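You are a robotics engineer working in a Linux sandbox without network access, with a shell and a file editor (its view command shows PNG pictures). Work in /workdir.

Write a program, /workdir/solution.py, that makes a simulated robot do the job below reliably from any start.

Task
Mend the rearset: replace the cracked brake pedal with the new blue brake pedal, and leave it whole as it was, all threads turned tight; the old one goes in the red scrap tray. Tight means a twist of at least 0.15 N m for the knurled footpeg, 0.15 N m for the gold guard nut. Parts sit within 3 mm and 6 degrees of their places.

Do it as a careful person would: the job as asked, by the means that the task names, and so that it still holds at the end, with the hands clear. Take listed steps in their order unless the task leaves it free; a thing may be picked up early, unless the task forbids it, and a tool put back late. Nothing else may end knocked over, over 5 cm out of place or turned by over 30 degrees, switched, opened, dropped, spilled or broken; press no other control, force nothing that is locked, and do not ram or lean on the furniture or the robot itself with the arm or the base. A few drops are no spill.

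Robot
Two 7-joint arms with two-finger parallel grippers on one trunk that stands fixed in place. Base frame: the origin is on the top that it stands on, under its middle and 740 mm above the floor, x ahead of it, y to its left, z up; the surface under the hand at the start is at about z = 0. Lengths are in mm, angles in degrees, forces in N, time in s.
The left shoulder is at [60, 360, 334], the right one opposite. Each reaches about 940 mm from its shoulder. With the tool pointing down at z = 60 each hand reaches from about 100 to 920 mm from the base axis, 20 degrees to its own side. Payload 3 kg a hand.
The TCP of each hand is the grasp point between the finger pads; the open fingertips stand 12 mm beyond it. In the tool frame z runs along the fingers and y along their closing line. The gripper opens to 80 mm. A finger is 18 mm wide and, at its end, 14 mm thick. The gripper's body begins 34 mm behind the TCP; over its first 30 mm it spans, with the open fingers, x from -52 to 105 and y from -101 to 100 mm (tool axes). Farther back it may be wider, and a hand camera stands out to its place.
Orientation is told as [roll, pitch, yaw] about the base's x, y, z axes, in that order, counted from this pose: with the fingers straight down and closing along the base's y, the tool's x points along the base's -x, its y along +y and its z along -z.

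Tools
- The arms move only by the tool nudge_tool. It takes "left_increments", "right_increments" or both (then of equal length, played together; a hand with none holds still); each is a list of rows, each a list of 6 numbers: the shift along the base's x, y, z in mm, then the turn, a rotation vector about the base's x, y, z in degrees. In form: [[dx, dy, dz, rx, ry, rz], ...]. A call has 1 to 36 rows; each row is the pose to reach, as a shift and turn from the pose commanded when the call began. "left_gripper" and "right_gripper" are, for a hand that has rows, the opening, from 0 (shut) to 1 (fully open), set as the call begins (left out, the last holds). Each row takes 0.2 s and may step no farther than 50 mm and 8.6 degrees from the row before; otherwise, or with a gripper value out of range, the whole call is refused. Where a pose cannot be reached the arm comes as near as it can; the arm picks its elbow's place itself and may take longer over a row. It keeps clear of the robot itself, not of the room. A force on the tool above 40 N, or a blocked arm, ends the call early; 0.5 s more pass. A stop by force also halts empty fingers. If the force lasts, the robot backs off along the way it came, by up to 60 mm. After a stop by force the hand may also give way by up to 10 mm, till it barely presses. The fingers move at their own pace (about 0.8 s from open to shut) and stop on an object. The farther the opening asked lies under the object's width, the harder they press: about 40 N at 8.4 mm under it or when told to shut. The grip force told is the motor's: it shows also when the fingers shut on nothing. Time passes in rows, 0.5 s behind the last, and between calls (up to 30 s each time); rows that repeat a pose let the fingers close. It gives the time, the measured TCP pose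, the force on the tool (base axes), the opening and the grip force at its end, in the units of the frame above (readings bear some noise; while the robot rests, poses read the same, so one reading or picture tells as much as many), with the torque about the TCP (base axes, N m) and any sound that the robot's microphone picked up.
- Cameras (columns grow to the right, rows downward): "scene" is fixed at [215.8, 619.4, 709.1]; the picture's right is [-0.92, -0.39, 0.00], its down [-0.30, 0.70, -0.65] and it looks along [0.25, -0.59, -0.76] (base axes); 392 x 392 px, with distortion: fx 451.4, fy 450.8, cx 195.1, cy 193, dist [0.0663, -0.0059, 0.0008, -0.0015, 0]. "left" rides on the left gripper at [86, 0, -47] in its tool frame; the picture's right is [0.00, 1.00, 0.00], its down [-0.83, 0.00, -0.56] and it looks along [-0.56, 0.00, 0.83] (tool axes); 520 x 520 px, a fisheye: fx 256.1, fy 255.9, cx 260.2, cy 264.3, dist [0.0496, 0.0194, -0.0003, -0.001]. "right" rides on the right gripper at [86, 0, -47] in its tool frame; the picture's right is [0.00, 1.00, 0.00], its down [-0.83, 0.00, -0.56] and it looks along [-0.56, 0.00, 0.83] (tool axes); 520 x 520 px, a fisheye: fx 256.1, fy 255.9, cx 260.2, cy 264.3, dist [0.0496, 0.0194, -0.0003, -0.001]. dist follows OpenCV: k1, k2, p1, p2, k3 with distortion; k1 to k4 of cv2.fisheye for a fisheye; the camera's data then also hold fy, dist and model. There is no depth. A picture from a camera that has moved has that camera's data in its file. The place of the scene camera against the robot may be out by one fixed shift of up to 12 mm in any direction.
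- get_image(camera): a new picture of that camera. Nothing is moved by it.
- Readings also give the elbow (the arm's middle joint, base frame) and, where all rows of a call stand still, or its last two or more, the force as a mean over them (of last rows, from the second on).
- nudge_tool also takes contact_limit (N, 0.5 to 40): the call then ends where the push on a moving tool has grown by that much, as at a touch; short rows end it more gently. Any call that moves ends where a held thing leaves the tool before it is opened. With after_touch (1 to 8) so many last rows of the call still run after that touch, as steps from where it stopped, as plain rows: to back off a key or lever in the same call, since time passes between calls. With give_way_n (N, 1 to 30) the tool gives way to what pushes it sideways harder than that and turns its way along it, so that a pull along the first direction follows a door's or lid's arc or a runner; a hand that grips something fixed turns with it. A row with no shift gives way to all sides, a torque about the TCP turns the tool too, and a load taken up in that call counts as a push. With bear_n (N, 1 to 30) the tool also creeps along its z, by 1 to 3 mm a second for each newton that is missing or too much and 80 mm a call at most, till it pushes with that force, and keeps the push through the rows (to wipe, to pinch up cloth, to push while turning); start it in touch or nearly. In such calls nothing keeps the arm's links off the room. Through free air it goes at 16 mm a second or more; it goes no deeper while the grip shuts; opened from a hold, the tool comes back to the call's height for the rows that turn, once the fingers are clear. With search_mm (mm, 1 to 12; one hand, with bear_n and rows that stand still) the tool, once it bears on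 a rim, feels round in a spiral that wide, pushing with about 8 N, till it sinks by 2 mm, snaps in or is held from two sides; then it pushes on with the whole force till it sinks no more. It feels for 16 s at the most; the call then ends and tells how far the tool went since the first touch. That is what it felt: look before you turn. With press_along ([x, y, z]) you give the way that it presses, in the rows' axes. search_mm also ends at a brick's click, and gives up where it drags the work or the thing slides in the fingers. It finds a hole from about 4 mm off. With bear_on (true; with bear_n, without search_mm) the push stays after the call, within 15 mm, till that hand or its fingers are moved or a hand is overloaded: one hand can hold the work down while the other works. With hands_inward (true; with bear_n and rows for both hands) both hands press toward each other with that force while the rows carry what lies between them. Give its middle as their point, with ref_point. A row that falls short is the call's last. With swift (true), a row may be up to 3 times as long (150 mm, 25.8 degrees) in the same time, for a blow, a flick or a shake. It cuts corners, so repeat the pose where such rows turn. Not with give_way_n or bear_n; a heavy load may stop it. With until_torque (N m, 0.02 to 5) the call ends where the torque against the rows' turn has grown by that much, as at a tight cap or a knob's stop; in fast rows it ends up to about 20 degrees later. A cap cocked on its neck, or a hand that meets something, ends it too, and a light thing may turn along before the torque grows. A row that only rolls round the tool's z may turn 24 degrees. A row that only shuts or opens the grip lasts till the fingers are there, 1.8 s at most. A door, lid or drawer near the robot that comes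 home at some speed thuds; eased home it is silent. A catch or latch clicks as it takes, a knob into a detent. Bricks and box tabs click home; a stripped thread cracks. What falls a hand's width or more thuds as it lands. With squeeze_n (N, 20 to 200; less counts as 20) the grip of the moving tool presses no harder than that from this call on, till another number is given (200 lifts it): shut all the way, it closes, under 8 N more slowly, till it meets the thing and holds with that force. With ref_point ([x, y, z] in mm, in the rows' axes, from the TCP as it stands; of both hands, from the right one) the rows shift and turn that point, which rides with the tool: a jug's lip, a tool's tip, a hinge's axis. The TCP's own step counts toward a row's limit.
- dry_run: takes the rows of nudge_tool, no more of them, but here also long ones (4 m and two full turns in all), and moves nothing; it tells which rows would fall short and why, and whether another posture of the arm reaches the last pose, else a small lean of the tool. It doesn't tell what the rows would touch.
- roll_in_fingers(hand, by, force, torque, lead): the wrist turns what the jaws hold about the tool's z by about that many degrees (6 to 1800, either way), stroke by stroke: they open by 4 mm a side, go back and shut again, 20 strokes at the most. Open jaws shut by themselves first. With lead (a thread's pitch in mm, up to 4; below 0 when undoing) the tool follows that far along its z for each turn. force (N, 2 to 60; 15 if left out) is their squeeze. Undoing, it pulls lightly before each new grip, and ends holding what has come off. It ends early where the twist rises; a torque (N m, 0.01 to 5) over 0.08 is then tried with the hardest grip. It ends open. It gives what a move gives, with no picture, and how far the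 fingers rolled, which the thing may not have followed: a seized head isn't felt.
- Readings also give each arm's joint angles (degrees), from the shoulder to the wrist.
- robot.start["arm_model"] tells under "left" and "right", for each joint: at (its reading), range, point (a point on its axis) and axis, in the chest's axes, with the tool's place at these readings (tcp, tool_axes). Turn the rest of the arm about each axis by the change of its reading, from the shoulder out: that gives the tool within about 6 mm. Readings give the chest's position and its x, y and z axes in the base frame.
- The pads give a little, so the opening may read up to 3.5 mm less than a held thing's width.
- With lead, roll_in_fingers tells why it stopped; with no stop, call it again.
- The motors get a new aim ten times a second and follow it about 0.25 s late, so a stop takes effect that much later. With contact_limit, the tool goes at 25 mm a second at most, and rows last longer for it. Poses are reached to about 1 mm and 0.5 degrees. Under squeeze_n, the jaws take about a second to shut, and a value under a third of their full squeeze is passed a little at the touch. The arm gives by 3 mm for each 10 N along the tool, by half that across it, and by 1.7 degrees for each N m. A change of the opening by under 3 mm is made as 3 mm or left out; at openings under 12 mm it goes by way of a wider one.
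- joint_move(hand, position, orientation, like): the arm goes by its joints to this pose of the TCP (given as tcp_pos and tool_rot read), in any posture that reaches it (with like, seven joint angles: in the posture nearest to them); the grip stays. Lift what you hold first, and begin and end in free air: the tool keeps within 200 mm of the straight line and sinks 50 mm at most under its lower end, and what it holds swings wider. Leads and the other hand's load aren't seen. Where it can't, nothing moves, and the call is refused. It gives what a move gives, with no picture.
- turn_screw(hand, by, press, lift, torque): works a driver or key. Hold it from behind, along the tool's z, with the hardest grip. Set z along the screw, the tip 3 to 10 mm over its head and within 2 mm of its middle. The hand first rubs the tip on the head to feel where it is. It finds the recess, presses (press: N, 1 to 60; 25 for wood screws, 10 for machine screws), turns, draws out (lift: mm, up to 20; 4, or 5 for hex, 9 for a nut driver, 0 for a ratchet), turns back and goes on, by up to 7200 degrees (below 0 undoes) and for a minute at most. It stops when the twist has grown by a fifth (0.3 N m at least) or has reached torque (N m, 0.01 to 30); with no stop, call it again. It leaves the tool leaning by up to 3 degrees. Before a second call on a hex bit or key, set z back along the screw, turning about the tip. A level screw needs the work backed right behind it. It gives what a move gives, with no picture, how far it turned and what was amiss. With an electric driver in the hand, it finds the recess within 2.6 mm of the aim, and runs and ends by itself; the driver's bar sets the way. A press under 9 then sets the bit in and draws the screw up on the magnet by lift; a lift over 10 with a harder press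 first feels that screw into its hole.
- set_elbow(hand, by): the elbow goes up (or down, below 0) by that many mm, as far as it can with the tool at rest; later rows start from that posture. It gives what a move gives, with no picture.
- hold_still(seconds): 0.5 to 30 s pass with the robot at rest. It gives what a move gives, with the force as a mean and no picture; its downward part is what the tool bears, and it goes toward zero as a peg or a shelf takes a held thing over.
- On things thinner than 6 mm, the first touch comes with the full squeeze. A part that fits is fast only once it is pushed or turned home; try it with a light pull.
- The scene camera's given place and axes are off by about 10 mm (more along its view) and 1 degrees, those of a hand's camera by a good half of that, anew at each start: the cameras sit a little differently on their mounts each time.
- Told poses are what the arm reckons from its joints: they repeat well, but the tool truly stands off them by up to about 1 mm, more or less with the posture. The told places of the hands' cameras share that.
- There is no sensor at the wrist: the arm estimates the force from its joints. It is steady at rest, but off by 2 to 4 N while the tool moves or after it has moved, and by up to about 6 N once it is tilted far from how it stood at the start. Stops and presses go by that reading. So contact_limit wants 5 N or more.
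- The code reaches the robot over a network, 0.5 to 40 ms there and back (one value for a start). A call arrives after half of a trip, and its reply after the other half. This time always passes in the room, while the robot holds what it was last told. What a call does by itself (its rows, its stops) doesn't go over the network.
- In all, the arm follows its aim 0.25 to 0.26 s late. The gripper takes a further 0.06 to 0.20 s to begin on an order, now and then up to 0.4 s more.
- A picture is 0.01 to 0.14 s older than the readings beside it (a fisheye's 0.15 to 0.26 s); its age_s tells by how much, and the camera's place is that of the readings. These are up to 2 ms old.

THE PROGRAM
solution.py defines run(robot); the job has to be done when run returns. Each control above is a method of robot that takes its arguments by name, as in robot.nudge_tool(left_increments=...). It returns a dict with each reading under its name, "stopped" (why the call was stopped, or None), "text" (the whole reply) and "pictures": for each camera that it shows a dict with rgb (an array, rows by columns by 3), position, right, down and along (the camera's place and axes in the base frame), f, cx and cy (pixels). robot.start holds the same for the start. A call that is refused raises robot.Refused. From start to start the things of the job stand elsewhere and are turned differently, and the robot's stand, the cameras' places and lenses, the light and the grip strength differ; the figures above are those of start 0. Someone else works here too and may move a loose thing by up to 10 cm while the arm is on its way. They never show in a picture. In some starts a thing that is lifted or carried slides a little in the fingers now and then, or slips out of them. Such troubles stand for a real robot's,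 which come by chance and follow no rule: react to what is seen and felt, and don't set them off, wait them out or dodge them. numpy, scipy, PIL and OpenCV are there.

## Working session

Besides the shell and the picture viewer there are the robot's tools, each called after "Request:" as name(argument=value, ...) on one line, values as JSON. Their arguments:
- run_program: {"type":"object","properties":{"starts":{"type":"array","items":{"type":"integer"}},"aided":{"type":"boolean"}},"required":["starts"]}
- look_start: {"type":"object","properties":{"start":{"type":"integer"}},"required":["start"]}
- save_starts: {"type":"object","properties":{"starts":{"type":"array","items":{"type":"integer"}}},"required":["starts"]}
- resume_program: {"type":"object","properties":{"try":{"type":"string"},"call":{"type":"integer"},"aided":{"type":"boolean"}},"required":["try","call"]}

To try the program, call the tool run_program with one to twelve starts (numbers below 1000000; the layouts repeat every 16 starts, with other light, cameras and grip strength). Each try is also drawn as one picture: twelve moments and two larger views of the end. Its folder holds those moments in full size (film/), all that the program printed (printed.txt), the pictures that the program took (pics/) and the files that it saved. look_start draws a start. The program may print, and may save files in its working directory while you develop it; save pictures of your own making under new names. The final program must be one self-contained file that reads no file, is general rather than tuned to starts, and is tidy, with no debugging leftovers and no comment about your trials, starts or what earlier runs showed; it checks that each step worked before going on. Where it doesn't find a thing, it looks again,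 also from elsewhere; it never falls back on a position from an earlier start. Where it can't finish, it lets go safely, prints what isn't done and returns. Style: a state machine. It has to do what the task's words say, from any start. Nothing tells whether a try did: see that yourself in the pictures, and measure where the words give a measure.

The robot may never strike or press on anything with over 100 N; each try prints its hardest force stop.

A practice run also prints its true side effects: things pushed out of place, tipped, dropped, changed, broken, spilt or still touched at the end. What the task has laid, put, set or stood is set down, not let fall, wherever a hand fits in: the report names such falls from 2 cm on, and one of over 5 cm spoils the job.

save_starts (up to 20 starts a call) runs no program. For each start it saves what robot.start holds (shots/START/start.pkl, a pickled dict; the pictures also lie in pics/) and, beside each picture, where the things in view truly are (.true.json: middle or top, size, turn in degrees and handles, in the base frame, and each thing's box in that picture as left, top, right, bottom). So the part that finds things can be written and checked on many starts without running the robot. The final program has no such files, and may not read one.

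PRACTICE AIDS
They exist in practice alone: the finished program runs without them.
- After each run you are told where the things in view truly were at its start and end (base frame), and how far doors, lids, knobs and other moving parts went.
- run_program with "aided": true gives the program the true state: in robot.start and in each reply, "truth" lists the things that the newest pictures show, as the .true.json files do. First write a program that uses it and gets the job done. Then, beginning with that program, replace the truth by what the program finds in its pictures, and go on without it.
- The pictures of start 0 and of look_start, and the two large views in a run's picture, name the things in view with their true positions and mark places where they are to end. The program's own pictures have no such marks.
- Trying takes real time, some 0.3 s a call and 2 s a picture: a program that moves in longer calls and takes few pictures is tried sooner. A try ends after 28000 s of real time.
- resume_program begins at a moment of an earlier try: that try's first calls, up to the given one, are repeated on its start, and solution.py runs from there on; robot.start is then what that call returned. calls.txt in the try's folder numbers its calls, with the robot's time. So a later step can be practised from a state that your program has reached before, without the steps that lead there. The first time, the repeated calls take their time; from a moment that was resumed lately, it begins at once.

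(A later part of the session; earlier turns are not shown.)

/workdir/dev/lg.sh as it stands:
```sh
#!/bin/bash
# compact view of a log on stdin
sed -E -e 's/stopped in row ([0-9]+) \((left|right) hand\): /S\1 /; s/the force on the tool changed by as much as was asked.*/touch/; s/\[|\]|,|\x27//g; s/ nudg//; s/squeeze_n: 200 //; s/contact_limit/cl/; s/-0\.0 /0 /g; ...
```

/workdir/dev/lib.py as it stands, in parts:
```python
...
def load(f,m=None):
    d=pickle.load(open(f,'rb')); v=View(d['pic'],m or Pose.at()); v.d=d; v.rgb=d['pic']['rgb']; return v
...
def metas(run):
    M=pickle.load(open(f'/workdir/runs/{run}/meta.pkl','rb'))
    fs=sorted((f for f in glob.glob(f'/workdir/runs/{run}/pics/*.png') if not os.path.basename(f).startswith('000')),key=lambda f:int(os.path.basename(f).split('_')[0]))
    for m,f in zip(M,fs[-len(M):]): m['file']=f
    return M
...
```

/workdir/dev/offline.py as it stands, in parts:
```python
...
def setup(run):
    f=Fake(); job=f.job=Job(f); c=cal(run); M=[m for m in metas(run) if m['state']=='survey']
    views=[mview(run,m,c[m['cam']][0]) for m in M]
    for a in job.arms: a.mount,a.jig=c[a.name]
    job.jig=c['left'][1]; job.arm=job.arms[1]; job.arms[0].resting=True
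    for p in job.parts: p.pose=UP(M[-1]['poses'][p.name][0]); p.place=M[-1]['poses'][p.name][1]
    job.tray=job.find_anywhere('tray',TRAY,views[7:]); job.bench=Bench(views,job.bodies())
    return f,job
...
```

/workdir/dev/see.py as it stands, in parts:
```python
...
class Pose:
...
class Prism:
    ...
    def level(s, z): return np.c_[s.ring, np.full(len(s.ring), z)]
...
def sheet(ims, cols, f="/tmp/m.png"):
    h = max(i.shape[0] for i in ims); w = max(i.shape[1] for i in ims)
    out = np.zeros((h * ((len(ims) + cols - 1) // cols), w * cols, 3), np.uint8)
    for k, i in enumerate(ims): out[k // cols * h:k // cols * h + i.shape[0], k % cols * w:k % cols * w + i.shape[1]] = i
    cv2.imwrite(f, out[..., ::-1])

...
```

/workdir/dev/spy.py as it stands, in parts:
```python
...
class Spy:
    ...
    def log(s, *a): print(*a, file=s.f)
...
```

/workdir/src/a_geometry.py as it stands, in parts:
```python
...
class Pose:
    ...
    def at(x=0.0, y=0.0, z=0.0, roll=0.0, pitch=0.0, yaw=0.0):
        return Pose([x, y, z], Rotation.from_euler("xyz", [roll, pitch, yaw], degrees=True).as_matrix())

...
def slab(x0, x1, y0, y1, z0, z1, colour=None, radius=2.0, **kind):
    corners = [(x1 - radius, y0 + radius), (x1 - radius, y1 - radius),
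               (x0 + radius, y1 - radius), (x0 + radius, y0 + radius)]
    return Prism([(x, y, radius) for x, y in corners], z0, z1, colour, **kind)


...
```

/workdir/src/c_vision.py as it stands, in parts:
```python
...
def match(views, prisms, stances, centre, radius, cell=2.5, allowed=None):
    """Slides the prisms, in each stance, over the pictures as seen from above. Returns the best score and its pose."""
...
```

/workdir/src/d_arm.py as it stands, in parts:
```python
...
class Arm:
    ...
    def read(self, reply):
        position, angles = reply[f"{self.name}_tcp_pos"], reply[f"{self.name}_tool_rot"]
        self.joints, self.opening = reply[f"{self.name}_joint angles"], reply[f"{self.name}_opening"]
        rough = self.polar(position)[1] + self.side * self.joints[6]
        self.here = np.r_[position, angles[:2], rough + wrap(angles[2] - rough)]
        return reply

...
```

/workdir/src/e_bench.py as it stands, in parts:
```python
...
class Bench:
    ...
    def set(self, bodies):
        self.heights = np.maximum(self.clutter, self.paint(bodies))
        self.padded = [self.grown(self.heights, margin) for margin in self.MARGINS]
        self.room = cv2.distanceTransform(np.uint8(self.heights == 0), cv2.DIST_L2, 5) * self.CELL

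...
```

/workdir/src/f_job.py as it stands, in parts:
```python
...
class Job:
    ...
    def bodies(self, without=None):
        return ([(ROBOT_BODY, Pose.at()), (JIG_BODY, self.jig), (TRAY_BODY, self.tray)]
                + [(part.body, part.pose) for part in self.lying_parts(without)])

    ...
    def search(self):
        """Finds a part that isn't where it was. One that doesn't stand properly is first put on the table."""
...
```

```bash
cd /workdir && for s in 9 4 5 15 8 26; do echo == $s; grep -E "^X (R|foot|guard)" runs/017_start$s/log.txt | sed -E 's/the twist at the wrist rose to the torque asked for/OK/; s/^X (R )?//; s/guard nut 1/nut/'; done; grep "^X ramp" runs/017_start9/log.txt | grep -E "initial|slip|f60 t0.25" | cut -c1-900;  grep "^X ramp" runs/017_start5/log.txt | grep -E "slip" | cut -c1-900
```

```text
== 9
footpeg initial yaw -102.0
footpeg initial breakaway 0.31
footpeg f35 t0.22 dz0.0: calls 1 109.0 strokes 3 OK  yaw -97.0 break 0.26
footpeg f60 t0.25 dz0.0: calls 1 131.0 strokes 3 OK  yaw -102.0 break 0.36
nut initial yaw -102.0
nut initial breakaway 0.29
nut f35 t0.20 dz0.0: calls 1 122.0 strokes 3 OK  yaw -111.0 break 0.22
nut f60 t0.20 dz0.0: calls 1 122.0 strokes 3 OK  yaw -110.0 break 0.12
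nut f60 t0.25 dz0.0: calls 1 145.0 strokes 3 OK  yaw -113.0 break 0.09
nut f15 t0.20 dz0.0: calls 1 123.0 strokes 3 OK  yaw -110.0 break 0.33
nut f35 t0.25 dz0.0: calls 1 145.0 strokes 3 OK  yaw -115.0 break 0.20
nut f60 t0.30 dz0.0: calls 1 145.0 strokes 3 OK  yaw -119.0 break 0.21
nut f35 t0.25 dz-1.5: calls 1 85.0 strokes 3 OK  yaw -114.0 break 0.13
nut f25 t0.22 dz0.0: calls 1 123.0 strokes 3 OK  yaw -113.0 break 0.24
slip torque 0.39
== 4
footpeg initial yaw -81.0
footpeg initial breakaway 0.36
footpeg f35 t0.22 dz0.0: calls 1 108.0 strokes 3 OK  yaw -72.0 break 0.21
footpeg f60 t0.25 dz0.0: calls 1 131.0 strokes 3 OK  yaw -75.0 break 0.27
nut initial yaw -81.0
nut initial breakaway 0.32
nut f35 t0.20 dz0.0: calls 1 145.0 strokes 3 OK  yaw -85.0 break 0.16
nut f60 t0.20 dz0.0: calls 1 131.0 strokes 3 OK  yaw -80.0 break 0.29
nut f60 t0.25 dz0.0: calls 1 155.0 strokes 3 OK  yaw -88.0 break 0.18
nut f15 t0.20 dz0.0: calls 1 146.0 strokes 3 OK  yaw -87.0 break 0.14
nut f35 t0.25 dz0.0: calls 1 145.0 strokes 3 OK  yaw -91.0 break 0.17
nut f60 t0.30 dz0.0: calls 1 145.0 strokes 3 OK  yaw -93.0 break 0.19
nut f35 t0.25 dz-1.5: calls 1 123.0 strokes 3 OK  yaw -93.0 break 0.22
nut f25 t0.22 dz0.0: calls 1 123.0 strokes 3 OK  yaw -92.0 break 0.16
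slip torque 0.47
== 5
footpeg initial yaw -92.0
footpeg initial breakaway 0.48
footpeg f35 t0.22 dz0.0: calls 1 131.0 strokes 3 OK  yaw -83.0 break 0.30
footpeg f60 t0.25 dz0.0: calls 1 131.0 strokes 3 OK  yaw -92.0 break 0.34
nut initial yaw -92.0
nut initial breakaway 0.16
nut f35 t0.20 dz0.0: calls 1 145.0 strokes 3 OK  yaw -98.0 break 0.16
nut f60 t0.20 dz0.0: calls 1 145.0 strokes 3 OK  yaw -95.0 break 0.17
nut f60 t0.25 dz0.0: calls 1 168.0 strokes 3 OK  yaw -104.0 break 0.32
nut f15 t0.20 dz0.0: calls 1 122.0 strokes 3 OK  yaw -99.0 break 0.19
nut f35 t0.25 dz0.0: calls 1 168.0 strokes 3 OK  yaw -105.0 break 0.34
nut f60 t0.30 dz0.0: calls 1 122.0 strokes 3 OK  yaw -108.0 break 0.31
nut f35 t0.25 dz-1.5: calls 1 122.0 strokes 3 OK  yaw -105.0 break 0.13
nut f25 t0.22 dz0.0: calls 1 122.0 strokes 3 OK  yaw -103.0 break 0.32
slip torque 0.64
== 15
footpeg initial yaw -90.0
footpeg initial breakaway 0.27
footpeg f35 t0.22 dz0.0: calls 1 131.0 strokes 3 OK  yaw -81.0 break 0.23
footpeg f60 t0.25 dz0.0: calls 1 132.0 strokes 3 OK  yaw -89.0 break 0.29
nut initial yaw -90.0
nut initial breakaway 0.15
nut f35 t0.20 dz0.0: calls 1 132.0 strokes 3 OK  yaw -90.0 break 0.08
nut f60 t0.20 dz0.0: calls 1 146.0 strokes 3 OK  yaw -93.0 break 0.09
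nut f60 t0.25 dz0.0: calls 1 168.0 strokes 3 OK  yaw -103.0 break 0.26
nut f15 t0.20 dz0.0: calls 1 123.0 strokes 3 OK  yaw -98.0 break 0.18
nut f35 t0.25 dz0.0: calls 1 166.0 strokes 3 OK  yaw -102.0 break 0.13
nut f60 t0.30 dz0.0: calls 1 122.0 strokes 3 OK  yaw -107.0 break 0.16
nut f35 t0.25 dz-1.5: calls 1 123.0 strokes 3 OK  yaw -101.0 break 0.15
nut f25 t0.22 dz0.0: calls 1 123.0 strokes 3 OK  yaw -100.0 break 0.22
slip torque 0.41
== 8
footpeg initial yaw -85.0
footpeg initial breakaway 0.40
footpeg f35 t0.22 dz0.0: calls 1 109.0 strokes 3 OK  yaw -79.0 break 0.24
footpeg f60 t0.25 dz0.0: calls 1 131.0 strokes 3 OK  yaw -80.0 break 0.23
nut initial yaw -85.0
nut initial breakaway 0.29
nut f35 t0.20 dz0.0: calls 1 120.0 strokes 3 OK  yaw -92.0 break 0.16
nut f60 t0.20 dz0.0: calls 1 132.0 strokes 3 OK  yaw -96.0 break 0.18
nut f60 t0.25 dz0.0: calls 1 122.0 strokes 3 OK  yaw -97.0 break 0.22
nut f15 t0.20 dz0.0: calls 1 122.0 strokes 3 OK  yaw -95.0 break 0.15
nut f35 t0.25 dz0.0: calls 1 123.0 strokes 3 OK  yaw -96.0 break 0.20
nut f60 t0.30 dz0.0: calls 1 122.0 strokes 3 OK  yaw -102.0 break 0.08
nut f35 t0.25 dz-1.5: calls 1 123.0 strokes 3 OK  yaw -97.0 break 0.27
nut f25 t0.22 dz0.0: calls 1 123.0 strokes 3 OK  yaw -95.0 break 0.29
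slip torque 0.66
== 26
footpeg initial yaw -92.0
footpeg initial breakaway 0.33
footpeg f35 t0.22 dz0.0: calls 1 131.0 strokes 3 OK  yaw -86.0 break 0.20
footpeg f60 t0.25 dz0.0: calls 1 132.0 strokes 3 OK  yaw -84.0 break 0.16
nut initial yaw -92.0
nut initial breakaway 0.10
nut f35 t0.20 dz0.0: calls 1 145.0 strokes 3 OK  yaw -97.0 break 0.16
nut f60 t0.20 dz0.0: calls 1 155.0 strokes 3 OK  yaw -100.0 break 0.14
nut f60 t0.25 dz0.0: calls 1 145.0 strokes 3 OK  yaw -99.0 break 0.16
nut f15 t0.20 dz0.0: calls 1 146.0 strokes 3 OK  yaw -98.0 break 0.09
nut f35 t0.25 dz0.0: calls 1 168.0 strokes 3 OK  yaw -106.0 break 0.16
nut f60 t0.30 dz0.0: calls 1 123.0 strokes 3 OK  yaw -109.0 break 0.13
nut f35 t0.25 dz-1.5: calls 1 123.0 strokes 3 OK  yaw -105.0 break 0.28
nut f25 t0.22 dz0.0: calls 1 123.0 strokes 3 OK  yaw -103.0 break 0.13
slip torque 0.62
X ramp footpeg initial t0 0.05 0.1:-0.14:-102 0.8:-0.26:-101 1.2:-0.25:-101 2.0:-0.25:-100 2.4:-0.25:-100 3.1:-0.21:-99 3.9:-0.19:-98 4.4:-0.19:-98 4.8:-0.13:-97 5.6:-0.19:-97 6.1:-0.22:-96 6.8:-0.23:-95 7.3:-0.24:-95 8.2:-0.31:-94 8.7:-0.30:-94 9.3:-0.23:-93
X ramp footpeg f60 t0.25 t0 0.12 0.2:-0.23:-102 0.8:-0.30:-101 1.3:-0.30:-101 2.0:-0.25:-100 2.5:-0.30:-100 3.1:-0.30:-99 3.7:-0.24:-99 4.3:-0.25:-98 4.9:-0.25:-98 5.5:-0.24:-97 6.1:-0.26:-97 6.6:-0.32:-96 7.2:-0.36:-96 7.9:-0.31:-95
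X ramp guard nut 1 initial t0 0.39 0.2:-0.03:-102 0.9:-0.03:-103 1.7:-0.05:-103 2.0:0.00:-103 2.8:-0.01:-103 3.2:-0.06:-103 3.9:-0.11:-104 4.5:-0.14:-104 4.9:-0.16:-104 5.4:-0.27:-104 5.8:-0.21:-103 6.7:-0.19:-103 7.1:-0.29:-102 7.8:-0.17:-102 8.2:-0.13:-101 8.9:-0.25:-101
X ramp guard nut 1 f60 t0.25 t0 0.07 0.4:-0.07:-113 0.8:-0.09:-113 1.4:-0.05:-113 2.3:0.06:-112 2.6:0.00:-112 3.2:0.02:-112 3.8:0.01:-112 4.5:-0.06:-112 5.1:-0.06:-112 5.7:0.04:-112 6.4:-0.02:-112 6.9:0.00:-112 7.6:-0.03:-112 8.0:0.00:-112
X ramp guard nut 1 slip t0 0.17 -0.8:0.07:-112 -2.1:0.08:-112 -3.4:0.03:-112 -4.3:0.06:-112 -5.6:0.04:-112 -6.9:0.00:-112 -8.2:0.03:-112 -9.3:-0.13:-112 -10.8:-0.14:-112 -12.0:-0.16:-112 -13.2:-0.17:-112 -14.5:-0.17:-112 -15.6:-0.17:-112 -17.2:-0.35:-112 -18.0:-0.35:-112 -19.3:-0.10:-112 -20.3:-0.12:-112 -21.2:-0.09:-112 -22.3:0.10:-112 -23.5:0.15:-112 -24.6:-0.01:-113 -25.8:0.06:-114 -26.9:0.08:-115 -27.9:0.11:-116 -29.3:0.15:-117 -30.5:0.25:-118 -31.5:0.21:-119 -33.0:0.32:-120 -34.0:0.18:-121 -35.1:0.39:-122 -36.2:0.29:-123 -37.7:0.29:-125 -38.6:0.35:-125 -40.0:0.25:-126 -41.1:0.37:-127 -42.4:0.21:-127 -43.7:0.22:-128 -44.7:0.25:-128 -46.1:0.36:-128 -47.1:0.26:-129
X ramp guard nut 1 slip t0 -0.22 -0.9:0.21:-94 -2.0:0.29:-94 -3.4:0.56:-96 -4.6:0.50:-97 -5.7:0.49:-98 -6.9:0.47:-99 -8.0:0.47:-99 -9.3:0.35:-101 -10.5:0.45:-102 -11.4:0.48:-103 -12.6:0.41:-104 -13.7:0.36:-105 -15.1:0.30:-106 -16.2:0.33:-107 -17.3:0.46:-108 -18.6:0.55:-109 -19.7:0.31:-110 -20.9:0.51:-111 -22.0:0.44:-112 -23.5:0.37:-113 -24.4:0.49:-114 -25.7:0.49:-115 -26.8:0.45:-116 -28.0:0.58:-117 -29.3:0.55:-118 -30.3:0.56:-118 -31.8:0.48:-118 -32.8:0.64:-118 -33.9:0.45:-119 -35.5:0.32:-119 -36.5:0.49:-119 -37.6:0.31:-119 -38.8:0.31:-120 -40.2:0.59:-120 -41.4:0.49:-120 -42.5:0.48:-120 -43.9:0.43:-120 -45.1:0.51:-120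 -46.3:0.42:-120 -47.6:0.37:-121
```

```bash
cd /workdir && cat dev/slides.py | head -40; python3 dev/slides.py runs/016_start1 runs/016_start2 runs/016_start3 2>&1 | cut -c1-200 | head -70; for s in 1 2 3 5; do echo "== $s"; cat runs/016_start$s/printed.txt | sort | uniq -c | sort -rn | head -12; done
```

```text
import sys,re,numpy as np
for f in sys.argv[1:]:
    st=None; out=[]; cur=None
    for l in open(f+'/log.txt'):
        if re.match('[A-Z]{3}',l): st=l.split()[0]; name=' '.join(l.split()[1:-1]); t=l.split()[-1]
        m=re.match(r' +T (\w+) .* tilt (\d+) .* inhand \[(.*)\] (\S+)',l)
        if m:
            v=np.array(m[3].split(),float)
            if np.linalg.norm(v[:2])>(100 if m[1] in('blue','cracked') else 40 if m[1]=='heel' else 14) or abs(v[2])>35: continue
            if st in('GRASP','UNSCREW'): cur=(v,int(m[2]),float(m[4]))
            if st in('LIFT','CARRY') and cur:
                d=v-cur[0]; dy=(float(m[4])-cur[2]+180)%360-180
                if np.abs(d).max()>1.4 or abs(int(m[2])-cur[1])>1 or abs(dy)>1.5: out.append('%s %s %s d%s tilt%d>%s yaw%.0f'%(t,st[:2],m[1],d.round(1),cur[1],m[2],dy))
                elif st=='CARRY': out.append('.')
    print(f.split('/')[-1],' '.join(out))
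016_start1 . t=408 CA nut d[ 0.8 -1.6  0.9] tilt0>0 yaw0 . t=619 CA heel d[ 0.6  0.  -3.9] tilt0>4 yaw1 t=670 CA cracked d[ 1.  -0.9 -3.2] tilt1>5 yaw1 . . . t=820 CA nut d[ 0.1  0.9 -3. ] tilt0>0 yaw
016_start2 . . t=584 CA nut d[ 0.1 -0.4 -2.5] tilt0>0 yaw-0 t=610 CA heel d[-0.4  0.3 -2.2] tilt0>2 yaw0 . . . . . .
016_start3 . . . t=602 CA heel d[ 1.2 -0.1 -3.1] tilt0>3 yaw0 t=616 CA heel d[ 0.3  0.3 -2.3] tilt0>6 yaw0 t=661 CA cracked d[-1.5  0.  -4.3] tilt1>6 yaw1 . . . t=860 CA heel d[ 1.2  0.4 -3.4] tilt0>4
== 1
      1 sim 1386 real 2181 calls 533
      1 mount: the guard nut 2 doesn't go over its stud
      1 mount: the guard nut 1 doesn't go over its stud
== 2
      8 recover: the left arm can't reach its aim
      1 sim 1268 real 1897 calls 451
      1 recover: the left arm falls short of its aim
      1 plan: the left arm can't reach its aim
== 3
      3 grasp: the fingers met something above the heel guard
      1 sim 1378 real 2132 calls 551
      1 sight: the left arm can't reach its aim
      1 mount: the heel guard doesn't go over its stud
      1 lay: the heel guard doesn't come down on the table
== 5
      6 tighten: the guard nut 2 is not tight after 10.4 turns: it turns on and on
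      1 sim 4604 real 7242 calls 1308
      1 mount: the heel guard doesn't go over its stud
      1 mount: the blue pedal doesn't go over its stud
      1 grasp: the jaws shut to 0.0 mm on the guard nut 2
      1 carry: the right arm was stopped: stopped in row 17 (right hand): the held thing left the tool; the commanded pose is now the measured one
```

```bash
cd /workdir && for s in 2 3 7 12; do echo "== $s"; grep -B2 -m1 -E "TROUBLE.*(reach|short)" runs/016_start$s/log.txt | dev/lg.sh 330; done; echo; grep -n -E "^TROUBLE" runs/016_start3/log.txt; n=$(grep -n "doesn't come down" runs/016_start3/log.txt | cut -d: -f1); sed -n "$((n-22)),$((n+32))p" runs/016_start3/log.txt | sed -E 's/j \[[^]]*\]//' | dev/lg.sh 190
```

```text
== 2
 222 626 L 6x0 0 175.7 0 0 0 -> 480.1 -275.2 250.2 -0.1 0.3 -90.3 F 0.5 -0.7 0.6 op 29.2 j 42 48 25 62 -19 74 -26 
 223 628 L 6x0 0 179.8 -0.3 -0.1 0 -> 479.1 -275.1 381.6 0 -0.2 -89.8 F -0.6 -0.3 0.6 op 29.2 j 50 56 22 26 -18 100 -30 {left hand out of reach approached as fa: row 4 (row 4: the arm is stretched; short by 12 mm and 0 degrees)}
TROUBLE the left arm cant reach its aim
== 3
 421 912 L 16x-282.5 -316.3 0.1 0.1 0.1 -111.3 -> 257.6 -210.9 430.4 -0.3 -0.1 119.8 F 0.7 -0.8 0.4 op 29.5 j 17 14 60 94 -13 79 -161 
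 422 913 L 11x0.7 -0.9 -360.9 -0.2 0.2 0.2 -> 258.3 -211.8 339.1 -0.3 -0.1 119.9 F -0.3 -2 1.1 op 29.5 j 18 17 59 105 -16 67 -158 {left hand out of reach approached as fa: row 3 (row 3: the arm would meet the other arm; short by 17 mm and 0 degrees)}
TROUBLE the left arm cant reach its aim
== 7
PLAN footpeg t=234
 112 235 L 4x0 0 114.9 0 0 0 -> 213.8 -196.6 200.9 0.2 0.1 -58.8 F -0.5 -1.5 -3.1 op 41.4 j 38 18 37 120 -15 47 26 {left hand out of reach approached as fa: row 2 (row 2: the arm would meet the other arm; short by 11 mm and 0 degrees)}
TROUBLE the left arm cant reach its aim
== 12
 252 671 L 23x196.3 -574.6 0 0.3 0.1 -40.3 -> 626.3 46.2 430.7 0.1 -0.1 -5.2 F 0.5 -0.1 -0.7 op 40.9 j 20 16 10 82 -3 81 26 
 253 674 L 14x-268.1 -388.8 -0.4 -0.1 0.1 -23.8 -> 424.9 -285.2 428.7 -0.2 0 -25 F -0.1 0.7 0 op 40.9 j 56 52 17 24 -14 104 38 {left hand out of reach approached as fa: row 11 (row 11: the arm is stretched; short by 10 mm and 0 degrees)}
TROUBLE the left arm cant reach its aim

290:TROUBLE the heel guard doesn't come down on the table
414:TROUBLE the fingers met something above the heel guard
434:TROUBLE the fingers met something above the heel guard
454:TROUBLE the fingers met something above the heel guard
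502:TROUBLE the heel guard doesn't go over its stud
590:TROUBLE the left arm can't reach its aim
GRASP heel guard t=589
 204 590 L 1x0 0 0 0 0 0 {gripper: 0.37} -> 241.4 -227.5 69.2 -0.3 0.2 150 F 0.8 0.5 0.5 op 29 
 206 591 L 3x0 0 43.8 0 0 0 -> 242 -227.4 113.3 -0.3 0.2 150 F 0.4 -0.4 -1.3 op 29 
 207 595 L 17x0.9 235.2 -0.3 -0.4 0 119.1 -> 242.6 7.9 113.4 0.4 -0.2 -90.8 F 0.4 -1 -0.1 op 29 
 208 597 L 9x0.3 -0.1 -32.4 0.2 0.4 -0.1 {cl: 9} -> 242.9 7.7 80.7 0.1 0.2 -90.9 F 0 -1.7 1.2 op 29 
 209 600 L 8x0 0.1 -7.7 -0.2 0.1 0 {cl: 9} -> 242.7 7.1 72.9 -0.3 -0.2 -90.9 F 1.3 -1.6 1.4 op 29 
 210 600 L 1x0 0 0 0 0 0 {gripper: 0} -> 242.7 7 73 -0.3 -0.2 -90.9 F 1.4 -1.8 1.6 op 11.5 
 = left heel guard jig pose 242.92 7.76 54 0 0 -90.89 grip 0.66 0 18.9 -0.3 -0.2 0 goal 280 -250 0 0 0 150 table cpu 0
 T heel 267 -5 64 -91 tilt 0 54 73 inhand 11.6 24.5 -8.9 -0.1
LIFT heel guard t=600
 211 602 L 6x0 0 20.9 0 0 0 {cl: 15} -> 242.5 8.1 93.8 -0.4 -0.1 -90.9 F 0.3 -1.2 -0.4 op 11.5 
 T heel 267 -4 84 -91 tilt 0 75 94 inhand 11.7 24.8 -9.6 -0.1
CARRY heel guard t=602
 213 604 L 5x0 0 125.1 0 0 0 -> 242.2 7.6 218.6 -0.4 -0.2 -90.9 F 1.1 -0.5 -1.3 op 11.5 
 214 606 L 8x0.3 0.5 0.3 0 -0.1 45.9 -> 242.8 7.8 219.1 -0.2 0 -45.2 F 1.5 -1.2 0.7 op 11.5 
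 215 609 L 12x257.7 281.7 -0.2 -0.2 -0.1 0.2 -> 501.1 290 219.3 -0.4 -0.5 -44.4 F 1.3 -1.8 -0.2 op 11.2 
 216 611 L 6x-0.6 -0.5 -168.4 0.3 0.1 -0.6 -> 499.7 289 50.1 -0.3 0 -45.3 F 1 -2 0.4 op 11.2 
 = left heel guard hand pose 242.92 7.76 54 0 0 -90.89 grip 0.66 0 18.9 -0.3 -0.2 0 goal 500 290 0 0 0 -45 table cpu 0.3
 T heel 526 297 38 -45 tilt 3 26 50 inhand 12.8 24.4 -12. 0.3
LAY heel guard t=611
 217 612 L 7x0.8 0.5 -25.2 -0.1 -0.1 0.3 {cl: 9} -> 500.6 289.1 36.5 0.1 -0.1 -45.1 F 2.3 -0.3 0 op 11.2 S6 touch
 218 615 L 18x-0.1 0.4 -17.6 -0.4 0.2 0.1 {cl: 10} -> 501.1 289.3 34.7 0.3 0.1 -44.9 F 1.6 -1.9 3.1 op 11.5 S9 touch
TROUBLE the heel guard doesnt come down on the table
 T heel 527 298 25 -45 tilt 7 9 40 inhand 12.2 24.4 -9.8 -0.1
RECOVER heel guard t=615
 219 616 L 1x0 0 0 0 0 0 {gripper: 0} -> 500.7 289.8 34.9 0.3 -0.2 -45.2 F 1.7 -3.1 6.4 op 11.5 
 T heel 527 299 25 -45 tilt 6 9 40 inhand 12. 25.1 -10.1 0.2
CARRY heel guard t=616
 221 617 L 2x0 0 16 0 0 0 -> 500.1 290.3 48.9 -0.4 -0.2 -45 F 1.8 -0.7 -1.2 op 11.2 
 222 618 L 3x60.4 -0.8 2 0.1 -0.1 0 -> 560.1 289 51.3 -0.3 -0.2 -45.1 F -0.1 -0.7 -0.5 op 11.2 
 = left heel guard hand pose 242.92 7.76 54 0 0 -90.89 grip 0.66 0 18.9 -0.3 -0.2 0 aside goal 560 290 0 0 0 -45 table cpu 0.2
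 T heel 586 298 40 -45 tilt 6 26 55 inhand 11.9 24.8 -11.2 0.1
LAY heel guard t=618
 223 620 L 7x0.4 0.5 -26.4 0 0 0.1 {cl: 9} -> 562.1 288.9 33.8 0.8 -0.2 -44.9 F 1 -1 4.7 op 11.5 S7 touch
 224 622 L 16x-1.6 0.6 -14.9 -0.8 0.8 -0.1 {cl: 10} -> 561.9 288.7 33.4 0.2 -0.2 -44.9 F -0.6 -1.4 6.2 op 11.5 S9 touch
 T heel 588 298 24 -45 tilt 8 6 41 inhand 11.9 25. -9.5 -0.1
RELEASE heel guard t=622
 225 624 L 1x0 0 0 0 0 0 {gripper: 0.37} -> 562.1 288.5 34.3 0.6 -0.2 -44.9 F 1.1 -0.6 0.8 op 29.5 
 226 626 L 4x0 0 45 0 0 0 -> 561.3 289.2 77 -0.9 -0.2 -44.9 F 0.4 -1.3 0.2 op 29.5 
 227 626 L 2x0.8 -0.7 2.3 1.1 -1.1 0 -> 561.8 288 79 0.6 -0.2 -44.9 F -0.7 -0.8 -0.3 op 29.5 
 T heel 589 297 16 -43 tilt 17 -9 42 inhand 12.7 24.9 -63.3 1.9
VERIFY heel guard t=626
 229 628 L 6x0 0 171.1 0 0 0 -> 561.3 287.9 250.3 0.5 -0.2 -44.9 F -0.8 -0.2 -1.4 op 29.5 
 230 629 L 3x30.6 -29.7 -0.2 -0.2 0.5 0 -> 592.1 258.6 249.7 0.1 0.1 -44.9 F 1.3 0.1 0.1 op 29.5 
 231 630 L 2x-0.2 -0.4 -9.7 -0.1 0 0 -> 592.5 258.5 240.7 0.1 0 -44.8 F -0.8 -0.2 1.1 op 29.5 
 233 PIC left
 = left heel guard table pose 564.28 292.06 0 0 0 -45.98 grip 0.66 0 18.9 -0.3 -0.2 0 aside goal 560 290 0 0 0 -45 table cpu 0.2
 T heel 589 297 16 -43 tilt 17 -9 42 inhand -29.5 24.5 -224.8 1.8
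PLAN heel guard t=631
 234 632 L 2x0 0 9.2 0 0 0 -> 591.9 258.6 249.1 0.1 0 -44.8 F 0.7 -2.5 -0.7 op 29.5 
 235 634 L 6x0 0 180.9 -0.1 0.1 0 -> 591.7 258.1 431.2 0.1 0 -44.9 F 2.4 -1 -0.2 op 29.5 
 236 637 L 13x-161.7 361.9 -1.2 -0.1 0 79.9 -> 429.7 620.1 429.5 -0.3 -0.1 35 F 1.9 -0.9 1.2 op 29.5 
 = right cracked pedal jig pose 238.95 -56.19 31 0 0 -90.81 grip 0 0 14 0 0 172 goal 560 290 0 0 0 -45 table cpu 0
SIGHT cracked pedal t=637
 238 642 R 23x16.3 675.8 0 -0.1 0.1 0 -> 445.5 56.6 429.6 0.1 -0.1 -34.8 F -2.4 0.6 1.6 op 80 
```

```bash
cd /workdir && cat dev/lib.py; cat dev/offline.py; ls runs/017_start9 runs/017_start9/pics | head -40; python3 - <<'EOF'
import pickle
m=pickle.load(open('/workdir/runs/016_start3/meta.pkl','rb'))
seen={}
for x in m[:14]:
    for t in x['truth']:
        if 'centre' in t: seen[(t['name'],tuple(t['centre']))]=t
for t in seen.values(): print({k:v for k,v in t.items() if k in('name','centre','size','yaw')})
EOF
```

```text
import pickle,time,glob,os,sys
exec(''.join(open(f).read() for f in sorted(glob.glob('/workdir/src/[a-z]_*.py'))))
np.set_printoptions(suppress=True,linewidth=200)
def load(f,m=None):
    d=pickle.load(open(f,'rb')); v=View(d['pic'],m or Pose.at()); v.d=d; v.rgb=d['pic']['rgb']; return v
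def draw(view, prisms, pose, scale=3, box=None, edges=None):
    im = cv2.resize(view.rgb, None, fx=scale, fy=scale, interpolation=cv2.INTER_CUBIC); allp = []
    for pr in prisms:
        uv = view.project(pose(pr.silhouette(pose.inverse()(view.camera.p))[0])); allp.append(uv)
        for p in (uv + 0.5) * scale - 0.5: cv2.circle(im, tuple(np.round(p).astype(int).tolist()), 0 if scale<3 else 1, (255, 255, 0), -1)
    if edges is not None:
        for p in (edges + 0.5) * scale - 0.5: cv2.circle(im, tuple(np.round(p).astype(int).tolist()), 0, (0, 255, 255), -1)
    if box:
        a = np.vstack(allp); c = np.clip((a.min(0) + a.max(0)) / 2, box / 2, 520 - box / 2); x, y = ((c - box / 2) * scale).astype(int)
        im = im[y:y + int(box * scale), x:x + int(box * scale)]
    return im[::-1, ::-1]
def sheet(ims, cols, f="/tmp/m.png"):
    h = max(i.shape[0] for i in ims); w = max(i.shape[1] for i in ims)
    out = np.zeros((h * ((len(ims) + cols - 1) // cols), w * cols, 3), np.uint8)
    for k, i in enumerate(ims): out[k // cols * h:k // cols * h + i.shape[0], k % cols * w:k % cols * w + i.shape[1]] = i
    cv2.imwrite(f, out[..., ::-1])
def P(p): return '(%s %s)'%(p.p.round(2),p.angles.round(2))
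def UP(v): return None if v is None else Pose.at(*v)
def metas(run):
    M=pickle.load(open(f'/workdir/runs/{run}/meta.pkl','rb'))
    fs=sorted((f for f in glob.glob(f'/workdir/runs/{run}/pics/*.png') if not os.path.basename(f).startswith('000')),key=lambda f:int(os.path.basename(f).split('_')[0]))
    for m,f in zip(M,fs[-len(M):]): m['file']=f
    return M
def mview(run,m,mount=None):
    rgb=cv2.imread(m['file'])[...,::-1].copy()
    v=View(dict(m['pic'],rgb=rgb),mount or UP(m['mount'])); v.rgb=rgb; v.m=m; return v
def cal(run):
    out={}
    for l in open(f'/workdir/runs/{run}/log.txt'):
        if l.startswith('   cal'):
            n=l.split()[1]; a,b=eval(l[l.index('['):].replace('] [','],[')); out[n]=(UP(a),UP(b))
    return out
exec(open('/workdir/dev/lib.py').read())
class Fake:
    class Refused(Exception): pass
    def __init__(s):
        s.h={'left':np.array([300.,0,330,0,0,0]),'right':np.array([430.,-620,430,0,0,-35])}; s.op={'left':80,'right':80}; s.start=s.reply(); s.paths=[]; s.t=0
    def reply(s,stop=None):
        r={'stopped':stop}
        for n,h in s.h.items():
            side=1 if n=='left' else -1; az=math.degrees(math.atan2(h[1]-360*side,h[0]-60))
            r[n+'_tcp_pos']=h[:3].tolist(); r[n+'_tool_rot']=[h[3],h[4],wrap(h[5])]; r[n+'_joint angles']=[0]*6+[(h[5]-az)*side]; r[n+'_opening']=s.op[n]; r[n+'_force']=[0,0,0]
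        return r
    def hold_still(s,**k): return s.reply()
    def dry_run(s,**k): return {'text':'every row is in reach'}
    def nudge_tool(s,**k):
        n='left' if 'left_increments' in k else 'right'; o=Pose.at(*s.h[n]); prev=np.zeros(6)
        assert len(k[n+'_increments'])<=36
        for row in k[n+'_increments']:
            row=np.array(row); assert np.linalg.norm(row[:3]-prev[:3])<=50 and np.linalg.norm(row[3:]-prev[3:])<=8.6; prev=row
            p=o.moved(row); s.h[n]=np.r_[p.p,p.angles[:2],s.h[n][5]+wrap(p.yaw-s.h[n][5])]; s.t+=.2
            if s.job.part and s.job.part.place=='hand': s.paths.append(s.h[n].copy())
        s.t+=.5
        if n+'_gripper' in k: s.op[n]=k[n+'_gripper']*80 or s.job.grip.width
        return s.reply()
def setup(run):
    f=Fake(); job=f.job=Job(f); c=cal(run); M=[m for m in metas(run) if m['state']=='survey']
    views=[mview(run,m,c[m['cam']][0]) for m in M]
    for a in job.arms: a.mount,a.jig=c[a.name]
    job.jig=c['left'][1]; job.arm=job.arms[1]; job.arms[0].resting=True
    for p in job.parts: p.pose=UP(M[-1]['poses'][p.name][0]); p.place=M[-1]['poses'][p.name][1]
    job.tray=job.find_anywhere('tray',TRAY,views[7:]); job.bench=Bench(views,job.bodies())
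    return f,job
def picture(job,f,extra):
    job.bench.set(job.bodies()); h=job.bench.padded[0]
    im=cv2.applyColorMap(np.uint8(np.clip(np.sqrt(h/280)*255,0,255)),cv2.COLORMAP_VIRIDIS)[...,::-1]
    im=cv2.resize(im,None,fx=2.5,fy=2.5,interpolation=cv2.INTER_NEAREST).copy()
    px=lambda p:np.int32(np.round((np.asarray(p)[...,:2]-[-100,-850])/2+1))
    for body,pose,col in extra:
        for pr in body: cv2.polylines(im,[px(pose(pr.level(0)))],True,col,1)
    for p in f.paths: cv2.circle(im,tuple(px(p).tolist()),1,(255,255,255),-1)
    return im[170:680,40:340].transpose(1,0,2)[::-1,::-1]
if __name__=='__main__':
    ims=[]
    for run in sys.argv[1:]:
        f,job=setup(run); extra=[(job.new.body,job.new.pose,(0,200,255))]; out=[]; t0=time.time()
        job.sight=lambda: State.GRASP
        job.verify=lambda: State.PLAN
        def uns():
            a=job.arm; a.go(a.aim(a.twisted(a.here[:3]+[0,0,8],30))); job.grip=Grip(Pose.at(z=job.part.grips[0].hand.p[2]),job.grip.width); return State.LIFT
        job.unscrew=uns
        job.inspect=lambda: State.DONE
        def down():
            a=job.arm; a.go(a.aim(job.goal*job.grip.hand)); hs=[p[2] for p in f.paths[n0[0]:]]
            out.append('%s:%s>%s r%.0f/%.0f tw%.0f/%.0f z%.0f'%(a.name[0].upper(),job.part.name[:2]+job.part.name[-1],job.bound_for[:2],r0[0],a.polar(a.here)[0],r0[1],a.twist(a.pose),max(hs)))
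            if job.bound_for!='jig': extra.append((job.part.body,job.goal,(255,60,60)))
            return State.RELEASE
        n0=[0]; r0=[0,0]; lift=job.lift
        def lift2():
            n0[0]=len(f.paths); r0[:]=job.arm.polar(job.arm.here)[0],job.arm.twist(job.arm.pose); return lift()
        job.lift=lift2; job.lay=job.mount=down
        state=State.PLAN
        try:
            while state is not State.DONE: state=getattr(job,state.name.lower())()
        except Trouble as e: out.append('TROUBLE %s'%e)
        print(run[4:],'%.0fs %.0f'%(time.time()-t0,f.t),' | '.join(out)); ims.append(picture(job,f,extra))
    sheet(ims,3)
runs/017_start9:
calls.txt
film
film.png
log.txt
meta.pkl
pics
printed.txt
solution.py

runs/017_start9/pics:
000_left.json
000_left.png
000_right.json
000_right.png
000_scene.json
000_scene.png
011_right.json
011_right.png
017_right.json
017_right.png
023_right.json
023_right.png
028_right.json
028_right.png
032_right.json
032_right.png
035_right.json
035_right.png
039_right.json
039_right.png
048_left.json
048_left.png
054_left.json
054_left.png
060_left.json
060_left.png
065_left.json
065_left.png
069_left.json
{'name': 'blue brake pedal', 'centre': [338.0, -277.0, 23.0], 'size': [186.0, 38.0, 46.0], 'yaw': -127.0}
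{'name': 'heel guard', 'centre': [267.0, -5.0, 64.0], 'size': [82.0, 79.0, 19.0], 'yaw': -91.0}
{'name': 'knurled footpeg', 'centre': [239.0, -56.0, 87.0], 'size': [27.0, 27.0, 80.0], 'yaw': -91.0}
{'name': 'gold guard nut', 'centre': [286.0, 17.0, 66.0], 'size': [22.0, 22.0, 15.0], 'yaw': -91.0}
{'name': 'gold guard nut', 'centre': [291.0, -33.0, 66.0], 'size': [22.0, 22.0, 15.0], 'yaw': -91.0}
{'name': 'cracked brake pedal', 'centre': [234.0, -94.0, 53.0], 'size': [186.0, 38.0, 46.0], 'yaw': -91.0}
{'name': 'rearset leaflet', 'centre': [548.0, 3.0, 133.0], 'size': [420.0, 193.0, 265.0], 'yaw': -87.0}
{'name': 'red scrap tray', 'centre': [302.0, 183.0, 15.0], 'size': [150.0, 230.0, 30.0], 'yaw': -91.0}
{'name': 'awning degreaser can', 'centre': [641.0, 418.0, 107.0], 'size': [66.0, 66.0, 205.0], 'yaw': -91.0}
{'name': 'steel drip pan', 'centre': [466.0, 421.0, 10.0], 'size': [150.0, 480.0, 20.0], 'yaw': -91.0}
{'name': 'awning silicone spray can', 'centre': [627.0, -542.0, 107.0], 'size': [66.0, 66.0, 205.0], 'yaw': -91.0}
{'name': 'awning copper paste tin', 'centre': [507.0, -545.0, 34.0], 'size': [82.0, 82.0, 60.0], 'yaw': -91.0}
{'name': 'steel drip pan', 'centre': [452.0, -539.0, 10.0], 'size': [150.0, 480.0, 20.0], 'yaw': -91.0}
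```

```bash
cd /workdir && cat > dev/maps.py <<'EOF'
exec(open('/workdir/dev/offline.py').read().split("if __name__")[0])
ims=[]
for run in sys.argv[1:]:
    f,job=setup(run); seen={}
    for x in metas(run)[:14]:
        for t in x['truth'] or []:
            if 'centre' in t and any(k in t['name'] for k in('pan','leaflet','awning')): seen[(t['name'],tuple(t['centre']))]=t
    extra=[([slab(-t['size'][0]/2,t['size'][0]/2,-t['size'][1]/2,t['size'][1]/2,0,1)],Pose.at(*t['centre'][:2],yaw=t['yaw']),(255,60,60)) for t in seen.values()]
    job.bench.set(job.bodies()); h=job.bench.heights
    im=cv2.applyColorMap(np.uint8(np.clip(np.sqrt(h/280)*255,0,255)),cv2.COLORMAP_VIRIDIS)[...,::-1]
    im=cv2.resize(im,None,fx=2,fy=2,interpolation=cv2.INTER_NEAREST).copy()
    px=lambda p:np.int32(np.round((np.asarray(p)[...,:2]-[-100,-850])/2.5+1))
    for body,pose,col in extra:
        for pr in body: cv2.polylines(im,[px(pose(pr.level(0)))],True,col,1)
    ims.append(im.transpose(1,0,2)[::-1,::-1])
sheet(ims,2)
EOF
python3 dev/maps.py 017_start9 017_start4 017_start5 017_start15 017_start8 017_start26
```

```text
(no output)
```

View /tmp/m.png

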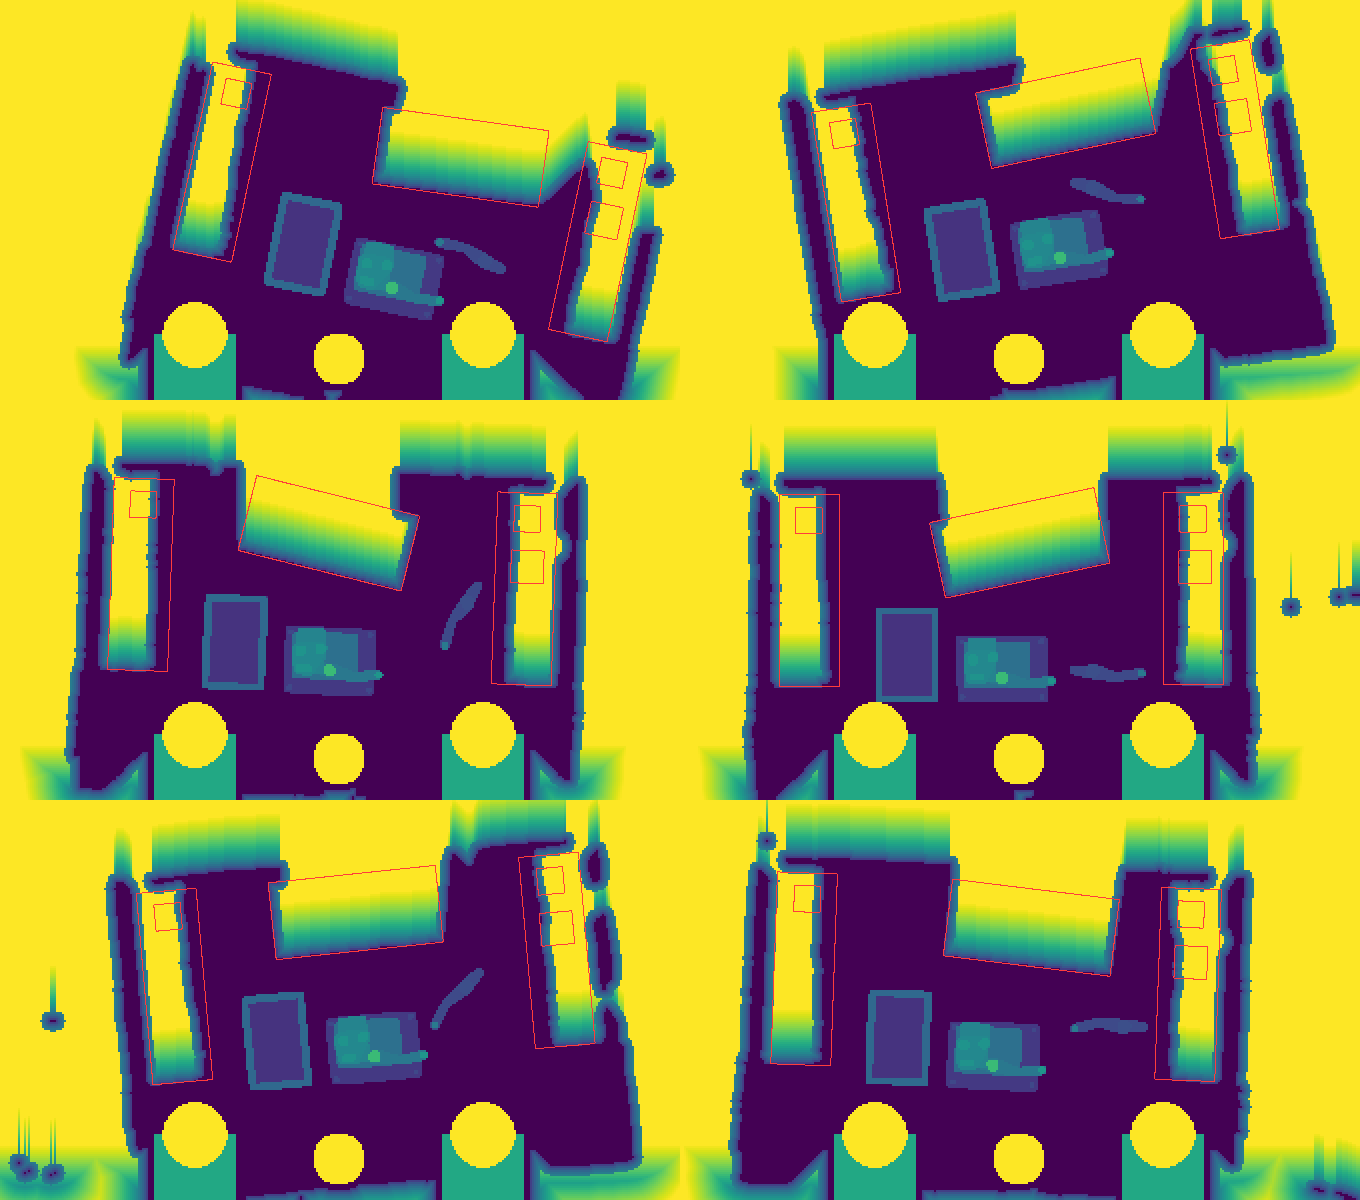

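Request:
look_start(start=3)

```text
time_s: 0.0
left_tcp_pos: [622.0, 116.3, 349.9]
left_tool_rot: [0.0, 0.0, 0.0]
left_force: [0.0, 0.0, 0.0]
left_torque: [0.0, -0.01, 0.0]
left_opening: 80.0
left_gripper_force: 0.1
left_joint angles: [18.2, 10.5, 5.7, 102.3, -1.1, 67.2, 24.2]
left_elbow: [189.0, 308.9, 629.9]
right_tcp_pos: [546.5, -324.3, 338.1]
right_tool_rot: [0.0, 0.0, 0.1]
right_force: [-0.1, 0.0, -0.1]
right_torque: [0.0, -0.03, 0.0]
right_opening: 80.0
right_gripper_force: 0.0
right_joint angles: [-0.7, -10.4, 4.7, 129.5, 0.9, 60.9, 3.3]
right_elbow: [84.1, -354.0, 660.0]
chest position: [0.0, 0.0, 334.2]
chest axes: [[1.0, 0.0002, 0.0], [-0.0002, 1.0, 0.0], [0.0, 0.0, 1.0]]
pictures: runs/018_start3/pics/000_scene.png, runs/018_start3/pics/000_right.png, runs/018_start3/pics/000_left.png
```

```bash
cd /workdir && cat > /tmp/ap.py <<'EOF'
import re,glob,math,numpy as np
ok=[];bad=[]
for f in glob.glob('runs/01[3-7]_*/log.txt'):
    last={}
    for l in open(f):
        m=re.match(r'\s+\d+ \d+ ([LR]) (\w+) .*?-> \[(.*?)\] \[(.*?)\]',l)
        if not m: continue
        p=np.array(eval(m[3])); r=eval(m[4]); s=1 if m[1]=='L' else -1; last[m[1]]=p
        d=np.array([60,-360*s])-p[:2]; ap=np.hypot(*d); rel=(math.degrees(math.atan2(d[1],d[0]))-r[2]+180)%360-180
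        if 'would meet' in l: bad.append((f[5:-8],m[1],p.round().tolist(),round(ap),round(rel),last.get('R' if s>0 else 'L'),re.search('would meet ([^;]*)',l)[1]))
        elif ap<300 and p[2]>185: ok.append((round(ap),round(rel),round(p[2])))
seen=set()
for b in bad:
    k=(b[0],b[3]//5)
    if k not in seen: seen.add(k); print(b)
import collections
T=collections.defaultdict(list)
for ap,rel,z in ok: T[(z>260)+(z>380),(rel+15)//30*30].append(ap)
for zz in range(3): print(zz,{k[1]:min(v) for k,v in sorted(T.items()) if k[0]==zz})
EOF
python3 /tmp/ap.py
```

```text
('016_start3', 'L', [258.0, -212.0, 339.0], 248, 97, array([ 429.9, -619.7,  430.2]), 'the other arm')
('013_start10', 'R', [134.0, 184.0, 101.0], 191, 4, array([429.4, 619.9, 430.3]), 'the other arm')
('016_start14', 'L', [298.0, -254.0, 430.0], 261, -8, array([ 429. , -619.8,  430.9]), 'the other arm')
('016_start12', 'L', [285.0, -344.0, 209.0], 226, -27, array([ 428.9, -620. ,  429.7]), 'the other arm')
('016_start7', 'L', [214.0, -197.0, 201.0], 224, -74, array([ 429.8, -620. ,  429.8]), 'the other arm')
('014_start4', 'L', [80.0, -168.0, 398.0], 193, 67, array([ 430. , -619.1,  429.4]), 'the other arm')
('013_start0', 'L', [146.0, -184.0, 107.0], 196, -3, array([ 430. , -619.5,  429.6]), 'the other arm')
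0 {-120: 227, -60: 224, -30: 225, 0: 226, 180: 288}
1 {-150: 255, -120: 225, -90: 250, -60: 244, -30: 262, 0: 205, 30: 221, 60: 225, 90: 252, 120: 244, 150: 290, 180: 253}
2 {-150: 281, -120: 226, -90: 251, -60: 269, -30: 224, 0: 248, 60: 225, 90: 247, 180: 253}
```

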